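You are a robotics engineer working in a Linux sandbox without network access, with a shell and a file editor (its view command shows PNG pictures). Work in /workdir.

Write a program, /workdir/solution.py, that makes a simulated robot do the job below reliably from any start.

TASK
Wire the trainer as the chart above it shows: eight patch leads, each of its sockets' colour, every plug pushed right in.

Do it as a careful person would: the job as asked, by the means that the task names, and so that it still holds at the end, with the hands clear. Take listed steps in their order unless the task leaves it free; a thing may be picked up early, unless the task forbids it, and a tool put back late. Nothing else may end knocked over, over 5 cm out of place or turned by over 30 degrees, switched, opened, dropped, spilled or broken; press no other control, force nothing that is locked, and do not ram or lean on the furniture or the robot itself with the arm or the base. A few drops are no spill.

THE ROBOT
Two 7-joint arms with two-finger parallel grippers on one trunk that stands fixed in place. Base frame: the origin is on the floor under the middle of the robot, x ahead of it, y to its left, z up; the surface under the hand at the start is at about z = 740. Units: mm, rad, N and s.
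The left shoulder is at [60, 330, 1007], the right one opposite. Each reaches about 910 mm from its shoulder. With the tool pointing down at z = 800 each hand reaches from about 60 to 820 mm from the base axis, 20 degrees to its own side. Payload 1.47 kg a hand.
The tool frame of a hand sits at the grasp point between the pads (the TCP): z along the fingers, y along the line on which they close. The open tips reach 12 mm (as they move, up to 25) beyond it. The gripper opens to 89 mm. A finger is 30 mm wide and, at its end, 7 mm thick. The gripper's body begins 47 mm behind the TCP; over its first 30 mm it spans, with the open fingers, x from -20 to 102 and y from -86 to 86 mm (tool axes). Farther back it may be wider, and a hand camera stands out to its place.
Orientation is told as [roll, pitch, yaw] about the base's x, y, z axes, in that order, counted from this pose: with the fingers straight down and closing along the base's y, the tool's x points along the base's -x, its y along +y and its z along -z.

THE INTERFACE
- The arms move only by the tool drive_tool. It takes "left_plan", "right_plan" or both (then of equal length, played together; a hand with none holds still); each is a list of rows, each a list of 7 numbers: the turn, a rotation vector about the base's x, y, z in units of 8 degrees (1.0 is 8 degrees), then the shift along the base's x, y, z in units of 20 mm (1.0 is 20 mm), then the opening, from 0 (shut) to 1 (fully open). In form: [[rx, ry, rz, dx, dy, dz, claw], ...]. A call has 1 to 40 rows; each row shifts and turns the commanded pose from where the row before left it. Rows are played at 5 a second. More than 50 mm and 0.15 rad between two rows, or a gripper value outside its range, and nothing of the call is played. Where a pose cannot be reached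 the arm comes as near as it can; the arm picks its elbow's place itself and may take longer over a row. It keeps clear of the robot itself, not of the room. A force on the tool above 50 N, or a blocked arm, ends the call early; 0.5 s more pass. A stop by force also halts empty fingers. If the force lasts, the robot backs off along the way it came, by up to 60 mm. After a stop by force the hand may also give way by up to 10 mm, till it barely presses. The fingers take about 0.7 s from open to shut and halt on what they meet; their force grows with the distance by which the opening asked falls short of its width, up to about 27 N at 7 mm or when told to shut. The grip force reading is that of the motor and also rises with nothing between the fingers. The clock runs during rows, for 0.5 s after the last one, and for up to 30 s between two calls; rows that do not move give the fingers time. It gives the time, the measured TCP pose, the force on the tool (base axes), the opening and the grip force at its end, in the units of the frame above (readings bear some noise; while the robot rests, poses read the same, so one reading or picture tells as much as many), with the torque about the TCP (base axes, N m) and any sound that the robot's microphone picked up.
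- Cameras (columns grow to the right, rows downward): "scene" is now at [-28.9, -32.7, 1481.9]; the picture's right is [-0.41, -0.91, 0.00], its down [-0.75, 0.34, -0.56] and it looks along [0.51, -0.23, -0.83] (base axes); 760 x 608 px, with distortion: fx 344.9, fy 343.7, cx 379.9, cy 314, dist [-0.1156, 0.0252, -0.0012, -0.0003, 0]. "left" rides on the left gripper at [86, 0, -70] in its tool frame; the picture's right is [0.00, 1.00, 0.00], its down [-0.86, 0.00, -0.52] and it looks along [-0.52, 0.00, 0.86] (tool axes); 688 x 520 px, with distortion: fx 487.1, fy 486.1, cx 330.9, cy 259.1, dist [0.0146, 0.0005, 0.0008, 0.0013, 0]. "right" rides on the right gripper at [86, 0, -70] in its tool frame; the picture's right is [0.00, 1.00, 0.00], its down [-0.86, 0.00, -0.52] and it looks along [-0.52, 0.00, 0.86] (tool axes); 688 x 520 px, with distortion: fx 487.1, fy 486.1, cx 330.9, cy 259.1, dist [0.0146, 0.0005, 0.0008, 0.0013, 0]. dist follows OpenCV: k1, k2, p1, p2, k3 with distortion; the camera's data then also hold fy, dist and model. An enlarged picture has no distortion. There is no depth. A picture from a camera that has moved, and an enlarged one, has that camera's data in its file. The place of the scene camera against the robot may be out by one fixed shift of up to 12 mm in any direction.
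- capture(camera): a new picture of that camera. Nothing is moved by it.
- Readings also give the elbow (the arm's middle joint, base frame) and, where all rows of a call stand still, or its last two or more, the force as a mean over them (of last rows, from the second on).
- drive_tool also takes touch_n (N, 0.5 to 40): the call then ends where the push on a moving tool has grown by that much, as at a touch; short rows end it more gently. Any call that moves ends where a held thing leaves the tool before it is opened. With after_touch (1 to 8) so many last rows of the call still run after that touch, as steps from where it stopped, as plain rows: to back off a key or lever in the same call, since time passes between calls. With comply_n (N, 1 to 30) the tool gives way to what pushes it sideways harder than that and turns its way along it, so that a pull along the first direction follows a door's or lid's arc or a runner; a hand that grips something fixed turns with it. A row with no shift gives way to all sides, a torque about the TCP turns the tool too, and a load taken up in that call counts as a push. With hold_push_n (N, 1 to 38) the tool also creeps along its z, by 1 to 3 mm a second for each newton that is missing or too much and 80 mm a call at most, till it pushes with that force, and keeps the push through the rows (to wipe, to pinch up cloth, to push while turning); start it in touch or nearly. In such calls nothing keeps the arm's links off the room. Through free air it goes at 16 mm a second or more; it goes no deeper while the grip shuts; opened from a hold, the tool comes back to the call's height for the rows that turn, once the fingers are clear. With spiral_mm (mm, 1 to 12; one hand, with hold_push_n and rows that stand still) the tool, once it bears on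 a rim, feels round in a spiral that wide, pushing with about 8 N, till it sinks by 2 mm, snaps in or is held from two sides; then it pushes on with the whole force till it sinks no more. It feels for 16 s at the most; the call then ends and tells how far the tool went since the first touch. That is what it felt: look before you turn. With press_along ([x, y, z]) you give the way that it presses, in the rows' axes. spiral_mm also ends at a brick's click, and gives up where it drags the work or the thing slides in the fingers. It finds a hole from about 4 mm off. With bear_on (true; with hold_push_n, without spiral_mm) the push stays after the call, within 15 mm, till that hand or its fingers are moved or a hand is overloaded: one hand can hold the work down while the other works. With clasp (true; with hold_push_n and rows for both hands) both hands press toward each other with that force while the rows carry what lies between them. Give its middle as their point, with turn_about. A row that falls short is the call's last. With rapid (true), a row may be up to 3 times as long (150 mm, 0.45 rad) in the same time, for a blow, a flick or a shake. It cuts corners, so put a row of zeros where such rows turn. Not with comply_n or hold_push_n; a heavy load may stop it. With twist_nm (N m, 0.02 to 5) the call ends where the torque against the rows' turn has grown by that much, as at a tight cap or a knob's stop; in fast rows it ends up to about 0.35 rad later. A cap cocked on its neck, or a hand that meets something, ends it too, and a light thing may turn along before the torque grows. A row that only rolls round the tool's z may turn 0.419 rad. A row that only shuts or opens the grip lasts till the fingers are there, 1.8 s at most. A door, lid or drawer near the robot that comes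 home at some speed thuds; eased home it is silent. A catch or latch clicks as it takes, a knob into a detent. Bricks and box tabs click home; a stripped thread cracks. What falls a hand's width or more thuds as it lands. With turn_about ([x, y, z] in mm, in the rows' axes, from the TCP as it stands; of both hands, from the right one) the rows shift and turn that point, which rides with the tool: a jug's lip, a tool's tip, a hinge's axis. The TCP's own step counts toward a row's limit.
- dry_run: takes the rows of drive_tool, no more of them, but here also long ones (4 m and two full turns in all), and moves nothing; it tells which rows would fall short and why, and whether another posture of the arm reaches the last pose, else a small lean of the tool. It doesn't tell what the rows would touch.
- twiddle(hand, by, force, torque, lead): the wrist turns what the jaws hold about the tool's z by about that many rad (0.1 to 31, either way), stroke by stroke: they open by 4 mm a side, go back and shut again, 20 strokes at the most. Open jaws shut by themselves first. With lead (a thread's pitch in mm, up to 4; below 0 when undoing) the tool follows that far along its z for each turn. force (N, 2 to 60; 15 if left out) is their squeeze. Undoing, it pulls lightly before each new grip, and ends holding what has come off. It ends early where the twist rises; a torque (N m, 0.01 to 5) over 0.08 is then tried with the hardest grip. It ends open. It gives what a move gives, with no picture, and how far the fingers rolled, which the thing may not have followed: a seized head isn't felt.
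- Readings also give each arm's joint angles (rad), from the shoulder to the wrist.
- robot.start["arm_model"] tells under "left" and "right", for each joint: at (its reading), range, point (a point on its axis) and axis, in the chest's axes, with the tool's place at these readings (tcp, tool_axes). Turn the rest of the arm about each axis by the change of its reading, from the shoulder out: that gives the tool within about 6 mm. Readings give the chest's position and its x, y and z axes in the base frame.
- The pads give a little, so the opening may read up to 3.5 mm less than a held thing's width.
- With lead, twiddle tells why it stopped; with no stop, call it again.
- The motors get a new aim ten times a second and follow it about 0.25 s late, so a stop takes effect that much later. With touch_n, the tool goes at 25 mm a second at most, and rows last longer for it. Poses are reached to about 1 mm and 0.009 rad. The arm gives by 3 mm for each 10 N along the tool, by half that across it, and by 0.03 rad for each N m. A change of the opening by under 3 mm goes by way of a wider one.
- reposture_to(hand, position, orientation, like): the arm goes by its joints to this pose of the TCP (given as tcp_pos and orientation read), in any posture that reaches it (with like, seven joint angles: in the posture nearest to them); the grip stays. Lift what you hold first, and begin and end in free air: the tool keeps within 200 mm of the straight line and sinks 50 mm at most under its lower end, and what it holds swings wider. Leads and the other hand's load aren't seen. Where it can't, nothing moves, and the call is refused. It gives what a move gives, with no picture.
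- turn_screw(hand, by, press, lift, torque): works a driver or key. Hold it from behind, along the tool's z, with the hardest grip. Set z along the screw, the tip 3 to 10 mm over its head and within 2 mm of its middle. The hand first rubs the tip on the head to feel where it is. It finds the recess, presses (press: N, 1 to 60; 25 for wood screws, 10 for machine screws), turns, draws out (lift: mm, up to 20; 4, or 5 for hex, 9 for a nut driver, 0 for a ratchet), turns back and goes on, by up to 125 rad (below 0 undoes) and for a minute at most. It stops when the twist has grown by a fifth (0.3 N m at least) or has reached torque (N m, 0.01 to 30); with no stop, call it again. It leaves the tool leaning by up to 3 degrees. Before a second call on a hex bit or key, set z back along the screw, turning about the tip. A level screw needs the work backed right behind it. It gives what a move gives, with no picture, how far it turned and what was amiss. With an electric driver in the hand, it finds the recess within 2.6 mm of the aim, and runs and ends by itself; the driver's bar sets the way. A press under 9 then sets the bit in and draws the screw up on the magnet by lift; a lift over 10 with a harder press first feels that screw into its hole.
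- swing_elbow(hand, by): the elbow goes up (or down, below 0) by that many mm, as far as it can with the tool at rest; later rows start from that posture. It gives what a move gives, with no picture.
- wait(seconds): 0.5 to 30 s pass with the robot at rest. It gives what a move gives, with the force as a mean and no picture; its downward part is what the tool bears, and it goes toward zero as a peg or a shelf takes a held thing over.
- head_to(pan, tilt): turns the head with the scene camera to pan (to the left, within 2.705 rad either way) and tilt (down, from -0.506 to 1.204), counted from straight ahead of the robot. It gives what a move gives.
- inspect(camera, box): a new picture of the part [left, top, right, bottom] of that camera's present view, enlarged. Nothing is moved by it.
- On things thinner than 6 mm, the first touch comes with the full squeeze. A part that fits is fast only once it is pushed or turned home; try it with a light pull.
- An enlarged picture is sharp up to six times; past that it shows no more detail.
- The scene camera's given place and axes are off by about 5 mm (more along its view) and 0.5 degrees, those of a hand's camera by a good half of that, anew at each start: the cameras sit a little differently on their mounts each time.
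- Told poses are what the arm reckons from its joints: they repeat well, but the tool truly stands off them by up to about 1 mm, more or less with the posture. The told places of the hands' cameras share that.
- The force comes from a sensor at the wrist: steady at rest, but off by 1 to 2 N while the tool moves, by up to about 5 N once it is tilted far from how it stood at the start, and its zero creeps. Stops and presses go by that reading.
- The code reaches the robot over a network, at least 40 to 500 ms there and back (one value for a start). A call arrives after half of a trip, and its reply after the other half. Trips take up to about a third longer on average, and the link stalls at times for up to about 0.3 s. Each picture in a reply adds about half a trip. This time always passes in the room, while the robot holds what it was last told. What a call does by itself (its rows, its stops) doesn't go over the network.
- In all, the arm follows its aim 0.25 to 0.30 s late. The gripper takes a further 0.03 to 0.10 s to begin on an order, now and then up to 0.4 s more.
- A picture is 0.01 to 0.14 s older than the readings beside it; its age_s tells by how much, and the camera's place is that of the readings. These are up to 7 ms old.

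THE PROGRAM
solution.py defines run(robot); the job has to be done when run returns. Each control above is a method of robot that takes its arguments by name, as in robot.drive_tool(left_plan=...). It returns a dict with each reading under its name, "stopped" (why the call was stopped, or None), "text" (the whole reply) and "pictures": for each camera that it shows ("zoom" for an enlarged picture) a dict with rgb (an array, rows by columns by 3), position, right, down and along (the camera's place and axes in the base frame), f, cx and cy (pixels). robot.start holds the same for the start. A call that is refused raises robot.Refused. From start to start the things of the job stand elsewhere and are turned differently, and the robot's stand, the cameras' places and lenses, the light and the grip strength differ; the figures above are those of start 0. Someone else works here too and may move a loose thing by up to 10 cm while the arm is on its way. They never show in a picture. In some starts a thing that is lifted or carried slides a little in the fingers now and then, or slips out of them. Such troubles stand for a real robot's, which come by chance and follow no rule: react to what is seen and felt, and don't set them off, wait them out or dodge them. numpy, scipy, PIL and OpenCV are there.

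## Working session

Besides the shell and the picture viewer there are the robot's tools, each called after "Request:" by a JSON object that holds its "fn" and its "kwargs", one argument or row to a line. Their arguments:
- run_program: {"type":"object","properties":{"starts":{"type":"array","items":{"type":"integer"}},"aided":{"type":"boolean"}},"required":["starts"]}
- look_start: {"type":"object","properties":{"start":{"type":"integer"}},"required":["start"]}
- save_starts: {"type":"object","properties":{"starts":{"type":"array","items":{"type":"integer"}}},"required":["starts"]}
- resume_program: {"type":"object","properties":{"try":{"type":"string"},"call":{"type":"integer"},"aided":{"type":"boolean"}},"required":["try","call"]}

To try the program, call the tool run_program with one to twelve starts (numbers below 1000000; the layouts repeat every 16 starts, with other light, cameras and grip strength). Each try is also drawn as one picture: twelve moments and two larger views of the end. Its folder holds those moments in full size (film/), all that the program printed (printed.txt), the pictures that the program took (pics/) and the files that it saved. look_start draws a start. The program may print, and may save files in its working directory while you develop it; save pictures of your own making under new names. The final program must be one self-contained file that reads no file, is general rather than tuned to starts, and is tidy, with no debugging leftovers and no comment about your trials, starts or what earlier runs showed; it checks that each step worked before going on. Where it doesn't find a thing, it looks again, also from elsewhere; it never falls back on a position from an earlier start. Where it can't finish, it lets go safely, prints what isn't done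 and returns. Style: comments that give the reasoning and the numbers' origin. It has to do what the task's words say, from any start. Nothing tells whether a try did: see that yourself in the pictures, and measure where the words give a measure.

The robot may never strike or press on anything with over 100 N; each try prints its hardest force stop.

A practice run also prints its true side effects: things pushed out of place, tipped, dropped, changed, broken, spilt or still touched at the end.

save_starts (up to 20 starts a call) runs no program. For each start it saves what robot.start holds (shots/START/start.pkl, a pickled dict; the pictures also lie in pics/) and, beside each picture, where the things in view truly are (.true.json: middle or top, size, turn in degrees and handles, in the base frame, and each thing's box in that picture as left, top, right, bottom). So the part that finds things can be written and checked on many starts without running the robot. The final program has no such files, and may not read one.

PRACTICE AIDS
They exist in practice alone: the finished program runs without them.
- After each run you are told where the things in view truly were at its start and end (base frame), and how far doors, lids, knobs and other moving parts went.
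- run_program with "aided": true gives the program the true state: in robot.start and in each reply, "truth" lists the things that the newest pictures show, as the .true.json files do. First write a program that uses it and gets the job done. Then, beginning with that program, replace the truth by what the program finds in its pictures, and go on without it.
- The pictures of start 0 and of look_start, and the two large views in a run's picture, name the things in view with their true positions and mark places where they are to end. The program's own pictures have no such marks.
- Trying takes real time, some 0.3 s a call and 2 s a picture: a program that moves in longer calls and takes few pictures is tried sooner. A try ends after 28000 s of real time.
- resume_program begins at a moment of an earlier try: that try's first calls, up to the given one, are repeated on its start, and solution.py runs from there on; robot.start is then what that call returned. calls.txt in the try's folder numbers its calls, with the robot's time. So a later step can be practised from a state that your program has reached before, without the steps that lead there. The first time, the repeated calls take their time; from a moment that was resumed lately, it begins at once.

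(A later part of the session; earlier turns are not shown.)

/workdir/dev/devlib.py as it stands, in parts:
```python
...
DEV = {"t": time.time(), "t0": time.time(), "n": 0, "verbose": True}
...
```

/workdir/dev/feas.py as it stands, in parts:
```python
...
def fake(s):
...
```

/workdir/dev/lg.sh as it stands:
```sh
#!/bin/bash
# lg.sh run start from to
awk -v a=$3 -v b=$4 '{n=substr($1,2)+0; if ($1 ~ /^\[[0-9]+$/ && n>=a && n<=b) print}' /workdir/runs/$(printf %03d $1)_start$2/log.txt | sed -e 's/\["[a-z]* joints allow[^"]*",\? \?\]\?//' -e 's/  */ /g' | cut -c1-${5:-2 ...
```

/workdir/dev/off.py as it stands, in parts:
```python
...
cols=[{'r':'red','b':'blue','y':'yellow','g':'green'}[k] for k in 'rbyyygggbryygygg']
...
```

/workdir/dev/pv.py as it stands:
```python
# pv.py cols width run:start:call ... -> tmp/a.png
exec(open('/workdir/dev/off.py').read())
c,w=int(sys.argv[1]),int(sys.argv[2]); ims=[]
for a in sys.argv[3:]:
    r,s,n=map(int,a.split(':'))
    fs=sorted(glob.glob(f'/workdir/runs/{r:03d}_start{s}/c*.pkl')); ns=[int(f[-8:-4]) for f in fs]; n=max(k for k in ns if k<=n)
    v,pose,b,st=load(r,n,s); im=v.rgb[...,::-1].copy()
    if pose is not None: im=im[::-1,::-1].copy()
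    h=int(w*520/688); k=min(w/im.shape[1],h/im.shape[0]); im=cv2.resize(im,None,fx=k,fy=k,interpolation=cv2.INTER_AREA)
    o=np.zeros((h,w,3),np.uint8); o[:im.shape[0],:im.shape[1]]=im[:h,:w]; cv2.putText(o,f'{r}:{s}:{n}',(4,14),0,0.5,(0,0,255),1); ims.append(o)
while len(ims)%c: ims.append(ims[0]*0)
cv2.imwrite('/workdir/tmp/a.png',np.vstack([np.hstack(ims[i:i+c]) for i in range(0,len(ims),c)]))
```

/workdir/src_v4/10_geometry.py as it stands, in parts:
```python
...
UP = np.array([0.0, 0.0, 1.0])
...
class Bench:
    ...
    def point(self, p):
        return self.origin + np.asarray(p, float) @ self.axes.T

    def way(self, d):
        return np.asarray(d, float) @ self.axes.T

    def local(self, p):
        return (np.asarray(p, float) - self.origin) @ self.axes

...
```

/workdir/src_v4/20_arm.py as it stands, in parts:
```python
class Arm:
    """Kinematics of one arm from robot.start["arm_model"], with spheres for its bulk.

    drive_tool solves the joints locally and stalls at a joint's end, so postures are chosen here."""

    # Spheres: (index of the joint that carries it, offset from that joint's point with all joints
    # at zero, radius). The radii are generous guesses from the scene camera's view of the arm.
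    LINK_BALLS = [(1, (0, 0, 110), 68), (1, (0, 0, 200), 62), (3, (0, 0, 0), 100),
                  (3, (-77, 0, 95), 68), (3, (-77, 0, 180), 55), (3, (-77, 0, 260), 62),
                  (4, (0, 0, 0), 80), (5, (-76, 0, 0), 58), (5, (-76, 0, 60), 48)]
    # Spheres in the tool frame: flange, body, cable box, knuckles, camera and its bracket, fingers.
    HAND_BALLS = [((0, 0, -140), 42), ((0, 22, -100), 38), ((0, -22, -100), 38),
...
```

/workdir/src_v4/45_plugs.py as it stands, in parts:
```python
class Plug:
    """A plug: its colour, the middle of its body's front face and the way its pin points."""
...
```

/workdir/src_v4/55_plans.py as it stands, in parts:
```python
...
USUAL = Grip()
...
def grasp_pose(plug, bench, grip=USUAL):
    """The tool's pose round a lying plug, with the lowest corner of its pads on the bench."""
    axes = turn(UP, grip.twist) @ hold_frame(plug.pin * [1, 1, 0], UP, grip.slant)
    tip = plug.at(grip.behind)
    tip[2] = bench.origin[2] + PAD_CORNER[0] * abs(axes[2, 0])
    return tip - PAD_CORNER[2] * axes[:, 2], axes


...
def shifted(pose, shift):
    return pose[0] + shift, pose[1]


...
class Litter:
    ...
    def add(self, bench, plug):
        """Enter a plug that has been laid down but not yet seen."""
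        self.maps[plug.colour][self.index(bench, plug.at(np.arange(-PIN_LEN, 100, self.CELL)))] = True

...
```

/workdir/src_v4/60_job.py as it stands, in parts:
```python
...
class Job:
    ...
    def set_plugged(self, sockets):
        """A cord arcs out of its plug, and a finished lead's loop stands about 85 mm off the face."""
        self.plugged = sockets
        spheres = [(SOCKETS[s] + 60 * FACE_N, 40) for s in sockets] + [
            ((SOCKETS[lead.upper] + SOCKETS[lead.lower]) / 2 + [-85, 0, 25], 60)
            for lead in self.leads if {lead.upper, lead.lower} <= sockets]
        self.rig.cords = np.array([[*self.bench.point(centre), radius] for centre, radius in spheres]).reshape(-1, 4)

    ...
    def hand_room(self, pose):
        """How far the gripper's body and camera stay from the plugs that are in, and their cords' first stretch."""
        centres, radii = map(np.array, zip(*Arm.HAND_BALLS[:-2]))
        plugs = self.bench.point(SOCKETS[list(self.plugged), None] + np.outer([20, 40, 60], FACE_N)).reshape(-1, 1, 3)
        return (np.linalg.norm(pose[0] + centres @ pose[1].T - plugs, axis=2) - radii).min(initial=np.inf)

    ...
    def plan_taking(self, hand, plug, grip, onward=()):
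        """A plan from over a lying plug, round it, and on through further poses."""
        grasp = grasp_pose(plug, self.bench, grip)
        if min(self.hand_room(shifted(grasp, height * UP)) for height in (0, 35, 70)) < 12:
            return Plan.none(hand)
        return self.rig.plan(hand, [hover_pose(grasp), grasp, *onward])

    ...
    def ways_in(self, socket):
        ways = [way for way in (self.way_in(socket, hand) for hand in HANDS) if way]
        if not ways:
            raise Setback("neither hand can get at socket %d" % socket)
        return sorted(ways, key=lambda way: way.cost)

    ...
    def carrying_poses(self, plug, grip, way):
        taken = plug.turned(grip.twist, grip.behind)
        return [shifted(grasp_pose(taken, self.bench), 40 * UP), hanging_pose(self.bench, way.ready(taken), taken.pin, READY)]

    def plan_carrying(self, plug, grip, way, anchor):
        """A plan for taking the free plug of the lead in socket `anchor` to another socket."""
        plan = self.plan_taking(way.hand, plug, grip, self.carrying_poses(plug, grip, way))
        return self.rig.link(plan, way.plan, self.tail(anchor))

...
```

```bash
cd /workdir; cat > dev/landed.py <<'EOF'
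import glob,re,sys,numpy as np
run=int(sys.argv[1])
num=lambda s:np.array([float(x) for x in s.split()])
rows=[]
for d in sorted(glob.glob(f'/workdir/runs/{run:03d}_start*')):
    L=open(d+'/log.txt').read().splitlines(); want={}
    for l in L:
        if '=== lead' in l: low=int(l.split('lead')[1].split()[1])
        if '] lay ' in l: v=re.findall(r'\[([-\d. ]+)\]',l); want[low]=(num(v[1]),num(v[2]),num(v[3]),l.split()[0][1:])
        if 'SETBACK' in l: want.pop(low,None)
        m=re.search(r'\] free plug (\d+) ',l)
        if m and int(m[1]) in want:
            v=re.findall(r'\[([-\d. ]+)\]',l); w=want.pop(int(m[1])); p,pin=num(v[0]),num(v[1]); s=np.sign(w[1][1])
            a=lambda q:np.degrees(np.arctan2(q[0],q[1]*s))
            sy=(3.5-(int(m[1])-8))*42
            rows.append((int(m[1]),d[-2:],w[3],w[0][0],(w[0][1]-sy),a(w[1]),p[0]-w[0][0],(p[1]-w[0][1])*s,a(pin)-a(w[1]),np.degrees(np.arctan2(w[2][1],w[2][0]))))
for b in (12,13,14,15,11,10,9,8):
    print('B%d'%b,' | '.join('%s x%d f%d l%d h%d: %d,%d,%d°'%(r[1],r[3],r[4],r[5],r[9],r[6],r[7],r[8]) for r in rows if r[0]==b))
EOF
python dev/landed.py 16
```

```text
B12 16 x-195 f112 l0 h90: 29,-4,34° | 17 x-195 f-172 l0 h90: 26,-6,-3° | 18 x-175 f110 l-15 h0: 9,-17,15° | 19 x-195 f-142 l0 h90: 43,-21,6° | 21 x-195 f-172 l0 h90: -4,26,-14° | 23 x-180 f112 l0 h90: -32,-29,-15° | 25 x-195 f112 l0 h45: 0,8,-11° | 26 x-195 f172 l0 h0: -13,-23,-17° | 28 x-195 f112 l0 h90: -3,-9,-85° | 29 x-195 f-202 l0 h90: -1,20,-16° | 30 x-195 f112 l0 h90: 13,-4,-4° | 31 x-195 f-112 l0 h90: -24,25,-13°
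B13 16 x-180 f-112 l0 h90: 12,40,7° | 17 x-195 f-172 l0 h90: 30,2,2° | 18 x-150 f-202 l0 h-90: -24,-35,-26° | 19 x-195 f-112 l0 h90: 5,13,-29° | 21 x-175 f-200 l-15 h90: 4,-37,10° | 23 x-205 f-110 l-14 h45: 15,21,4° | 25 x-195 f-142 l0 h90: 65,1,-9° | 26 x-195 f-172 l0 h90: 30,-5,-2° | 28 x-195 f-172 l0 h90: 81,-113,-47° | 29 x-150 f-202 l0 h90: 0,20,3° | 30 x-195 f-172 l0 h45: 12,-17,-7° | 31 x-165 f-172 l0 h90: 57,-25,19°
B14 16 x-160 f-200 l-15 h45: -28,18,3° | 17 x-195 f-202 l0 h45: -18,13,-18° | 18 x-160 f-200 l-15 h90: 3,-29,16° | 19 x-150 f-202 l0 h45: -23,7,-6° | 21 x-160 f-200 l-15 h45: -20,13,3° | 23 x-165 f-202 l0 h45: 3,-34,-1° | 25 x-165 f-202 l0 h45: -15,7,-10° | 26 x-195 f-202 l0 h45: -3,-2,21° | 28 x-195 f-172 l0 h90: 69,-102,-34° | 29 x-195 f172 l0 h-90: -6,34,-5° | 30 x-160 f-200 l-14 h45: 2,-33,13° | 31 x-195 f-172 l0 h90: 6,33,-10°
B15 16 x-150 f-202 l0 h45: -24,-30,-3° | 17 x-150 f-202 l0 h0: -5,-6,-5° | 18 x-150 f-202 l0 h90: -26,12,-22° | 19 x-165 f-202 l0 h90: 56,-9,-28° | 21 x-150 f-202 l0 h90: 5,-37,1° | 23 x-165 f-202 l0 h90: 5,-31,0° | 25 x-165 f-202 l0 h45: -12,-38,-6° | 26 x-150 f-202 l0 h90: 7,-26,3° | 28 x-195 f-172 l0 h90: 42,-12,-21° | 29 x-195 f-202 l0 h90: 23,-39,-6° | 30 x-150 f-202 l0 h90: -3,-30,1° | 31 x-195 f-172 l0 h90: 60,-20,-16°
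B11 16 x-205 f110 l-15 h-90: 31,38,12° | 17 x-195 f-112 l0 h-90: 81,-112,120° | 18 x-175 f200 l-15 h-45: -1,-33,9° | 19 x-195 f-112 l0 h-90: 11,9,-24° | 21 x-195 f-142 l0 h-90: 14,0,-1° | 23 x-195 f-112 l0 h-90: 11,-3,-2° | 25 x-195 f172 l0 h-45: 20,-7,-5° | 26 x-195 f172 l0 h-45: 10,-8,-8° | 28 x-195 f172 l0 h-45: -6,32,-15° | 29 x-195 f-172 l0 h-90: 15,-14,-2° | 30 x-195 f112 l0 h-89: 48,-8,10° | 31 x-205 f110 l-15 h-90: -5,51,3°
B10 16 x-195 f202 l0 h-90: -6,18,-9° | 17 x-175 f200 l-15 h0: -14,-5,12° | 18 x-165 f-202 l0 h-90: 21,-17,22° | 19 x-195 f202 l0 h-45: 12,-25,-4° | 21 x-160 f200 l-15 h-45: 0,-22,16° | 23 x-160 f200 l-15 h-90: 15,-20,18° | 25 x-195 f-142 l0 h-45: 5,2,-7° | 26 x-175 f200 l-15 h-45: 3,19,7° | 28 x-175 f170 l-15 h-90: 32,-4,-21° | 29 x-195 f172 l0 h-45: 13,-8,-9° | 30 x-205 f110 l-15 h-89: -11,47,-17° | 31 x-180 f202 l0 h-45: 10,-23,0°
B9 16 x-195 f172 l0 h-90: 9,26,-2° | 17 x-195 f-172 l0 h-90: 10,-4,9° | 18 x-195 f172 l0 h-45: 17,-7,-5° | 19 x-195 f172 l0 h-45: -8,-36,-11° | 21 x-195 f172 l0 h0: -9,25,0° | 23 x-195 f-172 l0 h-90: 0,-3,-12° | 25 x-195 f-142 l0 h-90: 32,-25,-44° | 26 x-195 f172 l0 h-45: 0,-12,-12° | 28 x-195 f172 l0 h-45: 18,35,-3° | 29 x-195 f172 l0 h-45: 0,-15,-15° | 30 x-195 f172 l0 h-44: -4,-21,-12° | 31 x-195 f172 l0 h-45: 12,37,-9°
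B8 16 x-160 f200 l-15 h-90: 41,4,24° | 17 x-165 f202 l0 h-90: 2,-32,-2° | 18 x-160 f200 l-15 h-45: -18,-22,13° | 19 x-165 f202 l0 h0: 0,-32,-1° | 21 x-150 f202 l0 h-90: -1,-19,4° | 23 x-165 f202 l0 h-90: -7,-36,-4° | 25 x-195 f172 l0 h-45: 6,-30,-8° | 26 x-150 f202 l0 h-45: -6,-32,0° | 28 x-195 f-142 l0 h-90: 9,1,-51° | 29 x-150 f202 l0 h-45: -20,-31,-3° | 30 x-175 f200 l-15 h-44: -32,13,-5° | 31 x-160 f200 l-15 h0: -4,-27,12°
```

```bash
cd /workdir; cat dev/feas.py | head -40; cat > tmp/why.py <<'EOF'
exec(open('/workdir/dev/feas.py').read().split("if __name__")[0]) if "if __name__" in open('/workdir/dev/feas.py').read() else None
EOF
grep -n "fake" dev/lanes.py | head; cat dev/lanes.py | head -70
```

```text
exec(open('/workdir/dev/off.py').read())
B=pickle.load(open('/workdir/tmp/benches.pkl','rb')); P=pickle.load(open('/workdir/tmp/plugs.pkl','rb'))
PAIRS=[(0,9),(1,8),(2,11),(3,13),(4,10),(5,14),(6,15),(7,12)]
def fake(s):
    st=start(s); _R=Rig.__init__; Rig.__init__=lambda *a:None; job=Job(None); Rig.__init__=_R; rig=job.rig
    rig.now=dict(st); rig.arms={h:Arm(st,h) for h in HANDS}; rig.parked=set(); rig.cords=np.zeros((0,4)); rig.bench=Bench([*B[s][0][:2],740],B[s][1]); rig.aim={}
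    job.colours=cols; job.leads=[Lead(u,l,cols[l]) for u,l in PAIRS]
    plugs=[Plug(*p) for side in P[s] for p in side]
    job.litter.plugs=plugs
    for p in plugs:
        m=min((q for q in plugs if q is not p and q.colour==p.colour),key=lambda q:abs(np.linalg.norm(q.face-p.face)-38)+50*(1-q.pin@p.pin))
        pts=np.vstack([p.at(np.arange(-10,150,1.0)),np.linspace(p.at(150),m.at(150),40)])
        for o in (-2,0,2): job.litter.maps[p.colour][job.litter.index(job.bench,pts+[o,0,0])]=True
    return job
6:    job=fake(s); b=job.bench; out=[]; t=time.time()
exec(open('/workdir/dev/feas.py').read())
DEV['file']='/dev/null'
ims=[]
C={'red':(0,0,255),'green':(0,160,0),'yellow':(0,200,220),'blue':(255,0,0)}
for s in map(int,sys.argv[2:]):
    job=fake(s); b=job.bench; out=[]; t=time.time()
    job.take=job.go=job.put_down=job.carry=lambda *a,**k:None; job.rig.aim={h:(np.zeros(3),np.eye(3)) for h in HANDS}
    P2=lambda p:(int(450-b.local(p)[1]),int(200-b.local(p)[0]))
    im=np.full((460,900,3),255,np.uint8); cv2.rectangle(im,(450-184,80),(450+184,268),(128,128,128),1); cv2.line(im,(0,455),(900,455),(0,0,0))
    for c,m in job.litter.maps.items():
        for q in job.litter.cells[m]: cv2.circle(im,P2(b.point(q)),1,C[c])
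    for p in job.litter.plugs: cv2.line(im,P2(p.at(5)),P2(p.at(28)),C[p.colour],12)
    drawn={}; W=lambda w:f"{w.hand[0].upper()}{w.azimuth}({w.cost:.0f})"
    while job.next_lead():
        lead=job.next_lead(); upper,lower=lead.upper,lead.lower
        if job.anchor(lead) is not None:
            ways=job.ways_in(upper); c=job.choose_carrying(lead.free,ways,lower)
            if c: out.append(f"T{upper}:{W(c[1])}{c[2].cost:.0f}"+(f"t{c[0].twist}" if c[0].twist else ""))
            else:
                lanes=job.lanes(lead,lower,job.litter.without(b,lead.free,0))
                r=job.move_plug(lead.free,lanes,lambda p: any(job.plan_carrying(p,USUAL,w,lower).cost<6 for w in ways))
                out.append(f"T{upper}:[MOVE {np.round(b.local(lead.free.face)[:2])}->{r and np.round(b.local(r.face)[:2])}]")
            job.litter.maps[lead.colour][drawn[lower]]=False; job.litter.plugs=[p for p in job.litter.plugs if p is not lead.free]; job.set_plugged(job.plugged|{upper}); continue
        try: ways=job.ways_in(lower)
        except Setback: ways=[]
        second=job.ways_in(upper)
        c=sorted([p for p in job.litter.plugs if p.colour==cols[lower] and not job.owned(p) and (job.bench.local(p.face)[1]>0)==(lower<12)],key=job.awkwardness)
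        ch=job.choose_laying(lead,c,ways,second); tag=""
        if c and not ch:
            for p in c:
                pl=job.move_plug(p,job.places(p),lambda place: any(job.plan_lead(lead,place,USUAL,w,second) for w in ways))
                if pl:
                    job.litter=job.litter.without(b,p); ch=job.choose_laying(lead,[pl],ways,second); tag="mv"; cv2.line(im,P2(p.face),P2(pl.face),(128,128,128),1); break
        if ch:
            p,g,w,r=ch; job.litter=job.litter.without(job.bench,p); cv2.putText(im,str(lower),P2(p.at(-25)),0,0.45,(0,0,0),1); lead.free=r.free
            hd=round(np.degrees(np.arctan2(*(r.lay[0][1]@usual_hold(None).pin)[1::-1])))
            out.append(f"B{lower-8}:{tag}{W(w)}{r.cost:.0f}/{r.plan.cost:.0f}h{hd}"+(f"t{g.twist}" if g.twist else ""))
        else:
            if c: job.litter=job.litter.without(job.bench,c[0])
            lead.free=job.lanes(lead,lower,job.litter)[0][1]; out.append(f"B{lower-8}:NONE({len(c)};{','.join(map(W,ways))})")
        f=lead.free; line=lead_line(b,lower,f); pts=np.vstack([np.linspace(u,v,12) for u,v in zip(line,line[1:])])
        drawn[lower]=job.litter.index(b,pts); job.litter.maps[lead.colour][drawn[lower]]=True
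        cv2.line(im,P2(f.at(0)),P2(f.at(42)),(255,0,255),3); cv2.polylines(im,[np.array([P2(q) for q in line])],False,(255,0,255),1); cv2.putText(im,f"{lower}",P2(f.at(0)),0,0.45,(255,0,255),1)
        job.begun.append(lead); job.litter.plugs.append(f); job.set_plugged(job.plugged|{lower})
    print(s," ".join(out),f"{time.time()-t:.0f}s",flush=True)
    cv2.putText(im,str(s),(60,130),0,1,(0,0,0),2); ims.append(im[100:,50:850])
cv2.imwrite('/workdir/tmp/'+sys.argv[1],np.vstack([np.hstack(ims[i:i+2]) for i in range(0,len(ims),2)]))
```

```bash
cd /workdir; cat > tmp/why.py <<'EOF'
exec(open('/workdir/dev/feas.py').read()); DEV['file']='/dev/null'
import re
num=lambda s:np.array([float(x) for x in s.split()])
for d in sorted(glob.glob('/workdir/runs/016_start*')):
    st=int(d[-2:]); L=open(d+'/log.txt').read().splitlines(); plugged=set(); cur=None; seen=set(); job=fake(st%16); b=job.bench
    for l in L:
        if '=== lead' in l:
            if cur and ok: plugged.add(cur[1] if cur[2]=='None' else cur[0])
            a=l.split('lead')[1].split(); cur=(int(a[0]),int(a[1]),a[2]); ok=True; fp=None; first=cur not in seen; seen.add(cur); done=False
        if not cur: continue
        m=re.search(r'\] free plug (\d+) ',l)
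        if m and int(m[1])==cur[1]: v=re.findall(r'\[([-\d. ]+)\]',l); fp=Plug(cols[cur[1]],b.point(num(v[0])),b.way(num(v[1])))
        if 'SETBACK' in l: ok=False
        if first and not done and cur[2]!='None' and fp and ('move plug' in l or 'pull cord' in l or 'SETBACK' in l or '] take' in l):
            done=True
            if '] take' in l and 'twist=0' in l: continue
            job.set_plugged(set(plugged)); ways=job.ways_in(cur[0]); g=grasp_pose(fp,b)
            print(st,'T%d'%cur[0],l.split()[0],np.round(b.local(fp.face)[:2]),fp.pin[:2],'room %.0f'%min(job.hand_room(shifted(g,h*UP)) for h in (0,35,70)),
              ['%s%d:%.1f take %.1f lift %.1f all %.1f'%(w.hand[0],w.azimuth,w.cost,job.plan_taking(w.hand,fp,USUAL).cost,job.plan_taking(w.hand,fp,USUAL,job.carrying_poses(fp,USUAL,w)).cost,job.plan_carrying(fp,USUAL,w,cur[1]).cost) for w in ways],l.split('] ')[1][:10],re.findall(r'twist=(\S+),.*\) (\(.*\))',l))
EOF
python tmp/why.py
```

```text
16 T7 [175 [-167.   94.] [0.55 0.84] room 85 ['r-33:0.1 take 2.5 lift 2.5 all inf'] take right [('35', '(0.006476340349763632, 0.0)')]
17 T3 [300 [-162. -230.] [-0.05 -1.  ] room 25 ['l33:0.1 take 0.0 lift 0.0 all inf', 'r-33:0.1 take 0.0 lift 0.0 all 0.2'] move plug  []
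18 T4 [624 [-143. -121.] [ 0.38 -0.92] room 45 ['l33:0.4 take 0.5 lift 1.4 all inf'] take left  [('-18', '(0.0, 0.0)')]
19 T2 [360 [-188.  -98.] [-0.36 -0.93] room 24 ['l47:0.6 take 0.0 lift 0.0 all 5.8'] take left  [('-18', '(0.0, 0.0)')]
21 T3 [245 [-146. -190.] [-0.55 -0.84] room -17 ['l33:0.1 take inf lift inf all inf', 'r-33:0.1 take inf lift inf all inf'] move plug  []
23 T3 [256 [-172. -198.] [-0.58 -0.81] room -1 ['l33:0.1 take inf lift inf all inf', 'r-33:0.1 take inf lift inf all inf'] take right [('18', '(0.0, 0.0)')]
25 T3 [307 [-130. -206.] [-0.17 -0.99] room -7 ['r-33:0.2 take inf lift inf all inf', 'l33:0.2 take inf lift inf all inf'] take right [('35', '(2.333405449986458, 0.0)')]
25 T0 [662 [-165.  -11.] [-0.72 -0.69] room -14 ['l33:0.1 take inf lift inf all inf', 'r-40:1.4 take inf lift inf all inf'] move plug  []
26 T3 [365 [-149. -231.] [-0.24 -0.97] room 2 ['l33:0.1 take inf lift inf all inf'] take left  [('18', '(0.0, 0.0)')]
28 T5 [111 [-126. -175.] [-0.57 -0.82] room -15 ['r-47:0.6 take inf lift inf all inf', 'l47:0.6 take inf lift inf all inf'] move plug  []
28 T7 [208 [-199.   82.] [-1.    0.08] room 43 ['r-40:0.5 take inf lift inf all inf'] move plug  []
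28 T3 [281 [-112. -122.] [-0.64 -0.77] room -16 ['l47:0.6 take inf lift inf all inf', 'r-40:1.2 take inf lift inf all inf'] SETBACK th []
28 T4 [406 [-143.  229.] [-0.6  0.8] room 31 ['r-40:1.8 take inf lift inf all inf', 'l40:2.1 take inf lift inf all inf'] pull cord  []
28 T2 [512 [-170.   65.] [-0.77  0.64] room -14 ['l40:0.5 take inf lift inf all inf', 'r-40:3.5 take inf lift inf all inf'] take left  [('-35', '(0.16046616435050964, 0.0)')]
28 T1 [748 [-185.    3.] [-0.78 -0.62] room -1 ['l40:0.5 take inf lift inf all inf', 'r-47:2.4 take inf lift inf all inf'] take right [('35', '(0.3560020141303539, 0.0)')]
29 T6 [171 [-171. -310.] [-0.12 -0.99] room 64 ['r-40:0.3 take 0.0 lift 0.2 all 0.3', 'l33:0.4 take 0.0 lift 0.0 all 4.5'] move plug  []
29 T7 [215 [-196. -232.] [-0.21 -0.98] room 40 ['r-40:0.2 take 1.0 lift 1.0 all 1.0', 'l33:0.4 take 0.0 lift 0.0 all 10.8'] move plug  []
29 T3 [396 [-146.   84.] [0.74 0.67] room 76 ['l33:0.4 take 0.2 lift 1.3 all inf'] take left  [('18', '(0.0, 0.0)')]
31 T6 [157 [-135. -298.] [-0.28 -0.96] room 9 ['r-47:0.6 take inf lift inf all inf', 'l40:1.6 take inf lift inf all inf'] take right [('18', '(0.0, 0.0)')]
31 T3 [245 [-111. -200.] [ 0.19 -0.98] room -1 ['l40:0.6 take inf lift inf all inf', 'r-47:5.7 take inf lift inf all inf'] take left  [('18', '(0.0, 0.0)')]
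31 T1 [457 [-165.  320.] [-0.04  1.  ] room 72 ['l47:0.8 take 0.0 lift 0.0 all 0.4'] pull cord  []
```

```bash
cd /workdir; f(){ echo "-- $1"; dev/lg.sh 16 $1 $2 $3 260 | sed -e 's/q \[[^]]*\]//' -e 's/stopped in row \([0-9]*\).*TOUCH/T\1/' -e 's/ [0-9]*s [0-9]*r\]//' -e 's/drive_tool//' -e 's/[0-9.]*s [0-9.]*r//' | cut -c1-${4:-150}; }; f 21 364 370; f 23 390 396 ; f 29 227 233; f 17 447 453; f 16 650 656; f 23 464 467;  f 28 284 288;  python dev/pv.py 4 480 16:21:363 16:21:371 16:21:372 16:21:374 16:23:389 16:23:397 16:23:399 16:23:427 16:29:211 16:29:214 16:29:226 16:29:234 16:17:435 16:17:446 16:17:454 16:17:456
```

```text
-- 21
[364  right  [346.6 -51.2 769.4] F [ 0.6 0.1 -0.3] w 11.9  
[365  right  [345.8 -51.8 794.3] F [ 0.4 0.2 -1.1] w 11.9  
[366  right  [347.9 -4.7 873.7] F [ 2.6 -0.6 -3.1] w 11.9  T5 
[367  right  [345.5 -51.4 795.1] F [ 0.3 0.3 -0.8] w 11.9  
[368  right  [346.3 -51.2 769.6] F [ 0.8 -0.1 -0.2] w 11.9  T7 
[369  right  [346.3 -51.2 769.7] F [ 0.5 -0.3 -0.4] w 25.9  
[370  right  [345.8 -11.4 854.7] F [ 0.3 0.1 -0.8] w 25.9  
[370 SETBACK the right hand was stopped: stopped in row 5 (right hand): the force on the tool changed by as much as was asked; the commanded pose now 
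-- 23
[390  right  [334.1 65.5 769.2] F [0.4 0.4 0.2] w 11.9  
[391  right  [334. 65. 794.3] F [-0.1 0.2 -0.4] w 11.9  
[392  right  [329.6 119.1 893.6] F [ 2. -0.6 -2.8] w 11.9  T7 
[393  right  [334.3 66.2 795.1] F [ 0.1 0.4 -0.3] w 11.9  
[394  right  [334.5 66.5 769.2] F [0.4 0.4 0.6] w 11.9  T7 
[395  right  [334.5 66.4 769.2] F [0.5 0.4 0. ] w 26.1  
[396  right  [342.1 104.8 854.5] F [ 0.2 0.3 -0.2] w 26.1  
[396 SETBACK the right hand was stopped: stopped in row 7 (right hand): the force on the tool changed by as much as was asked; the commanded pose now 
-- 29
[227  left  [364.6 107.4 767.9] F [1.3 0.6 4.1] w 12.0  
[228  left  [363.5 107.9 788.6] F [-0.2 0.5 -0.6] w 12.0  
[229  left  [362.2 424.3 825.5] F [ 2.5 -3.2 -0.1] w 12.0  T24 
[230  left  [363.8 108.5 789.6] F [-0.2 0.7 -0.3] w 12.0  
[231  left  [364.3 108.3 765.3] F [-0.3 0.6 0.8] w 12.0  T7 
[232  left  [364.3 108.3 765.3] F [-0.1 0.6 -0.1] w 25.6  
[233  left  [364. 108.9 860.5] F [ 0. 1. -0.2] w 25.6  
[233 SETBACK the left hand was stopped: stopped in row 24 (left hand): the force on the tool changed by as much as was asked; the commanded pose now l
-- 17
[447  right  [339.3 -94.9 765.3] F [-0.2 0.5 -0.1] w 12.9  
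[448  right  [339.1 -95.1 789.9] F [-0.7 0.8 -0.1] w 12.9  
[449  right  [316.2 194.8 823.5] F [ 1.6 -1.8 0.1] w 12.9  T23 
[450  right  [343. -93.1 789.4] F [-0.3 0.5 0. ] w 12.6  
[451  right  [343. -92.5 765.3] F [0. 0.7 0.5] w 12.6  T7 
[452  right  [342.9 -92.6 765.3] F [-0.3 0.8 0. ] w 25.9  
[453  right  [343. -92.3 860.7] F [ 0.2 0.5 -0.3] w 25.9  
[453 SETBACK the right hand was stopped: stopped in row 23 (right hand): the force on the tool changed by as much as was asked; the commanded pose now
-- 16
[651  left  [633.5 -9.7 769.7] F [0.4 1.2 3.9] w 12.1  'stops so far: 1, the hardest at 50 N']
[652  left  [632.3 -10.1 794.3] F [0.9 0.4 0.6] w 12.1  'stops so far: 1, the hardest at 50 N']
[653  left  [625.6 -6.4 955.1] F [0.8 0.2 1. ] w 12.1  T8 'stops so far: 1, the hardest at 50 N']
[654  left  [628.2 -5.5 940.4] F [-6.7 5.5 3. ] w 12.1  stopped in row 5 (left hand): the force on the tool passed its limit at 70 N (the readings are
[654 SETBACK the left hand was stopped: stopped in row 5 (left hand): the force on the tool passed its limit at 70 N (the readings are from after the 
[655  left  [339. -7.6 960.4] F [0.9 0.4 1. ] w 12.1  'stops so far: 2, the hardest at 70 N']
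[656  left  [339.2 -7.3 805.4] F [1. 0.8 2.3] w 12.1  T33 'stops so far: 2, the hardest at 70 N']
-- 23
[464 survey [ -74. -155.] y(-81,-201) 0.90 c0/0
[464 free plug doubts [13] [[81.0]]
[464 free plug 13 [ -81.22 -201.11 6.5 ] [-0.12 -0.99 0. ] expected [ -81.57 -201.55 6.5 ] [-0.12 -0.99 0. ]
[464 way in 3 left (np.float64(0.4), 33)
[464 way in 3 right (np.float64(0.4), -33)
[464 move plug yellow [ -81.22 -201.11 6.5 ] to [-195. -235. 6.5] [ 0. -1. 0.] (75, 162, 19.0, 36.8) 0.0
[464 take right yellow [ -81.22 -201.11 6.5 ] [-0.12 -0.99 0. ] Grip(slant=75, twist=162, behind=19.0, opening=36.8) (0.0, 0.0) 0.0
[465  right  [425.1 4.9 991.9] F [ 0. 0.2 -0.1] w 37.1  
[466 reposture_to right  [ 518.3 220.4 1144.9] F [ 0.2 -0.1 -0.4] w 37.1  
[467 reposture_to right  [609.2 -22.3 935.7] F [-3.2 -1.5 1.6] w 37.1  stopped (right hand): the force on the tool passed its limit at 50 N (the readi
[467 SETBACK the right arm was stopped: stopped (right hand): the force on the tool passed its limit at 50 N (the readings are from after the stop); t
-- 28
[284 survey [ -95. -103.] y(-113,-121) 0.79 c97/0
[284 free plug doubts [13] [[92.0]]
[284 free plug 13 [-113.21 -121.56 6.5 ] [-0.64 -0.77 0. ] expected [-112.41 -122.33 6.5 ] [-0.64 -0.77 0. ]
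[284 way in 3 left (np.float64(0.6), 47)
[284 way in 3 right (np.float64(1.1), -40)
[284 move plug yellow [-113.21 -121.56 6.5 ] to [-195. -235. 6.5] [ 0. -1. 0.] (60, 180, 19.0, 18.5) 0.06564705459855291
[284 take right yellow [-113.21 -121.56 6.5 ] [-0.64 -0.77 0. ] Grip(slant=60, twist=180, behind=19.0, opening=18.5) (97.28454140484101, 0.0) 0.065647
[285  right  [553. -95.6 992.7] F [-0.5 -0.9 0.3] w 17.9  
[286 reposture_to right  [ 535.2 86. 1240.1] F [-1.5 -0.3 0.7] w 17.9  
[287 reposture_to right  [ 712.2 -137.3 995.4] F [-1.1 -0.3 0. ] w 17.9  
[288 reposture_to right  [ 567.3 -436.7 763.3] F [-2.4 0.5 5.9] w 15.2  stopped (right hand): the force on the tool passed its limit at 50 N (the read
[288 SETBACK the right arm was stopped: stopped (right hand): the force on the tool passed its limit at 50 N (the readings are from after the stop); t
```

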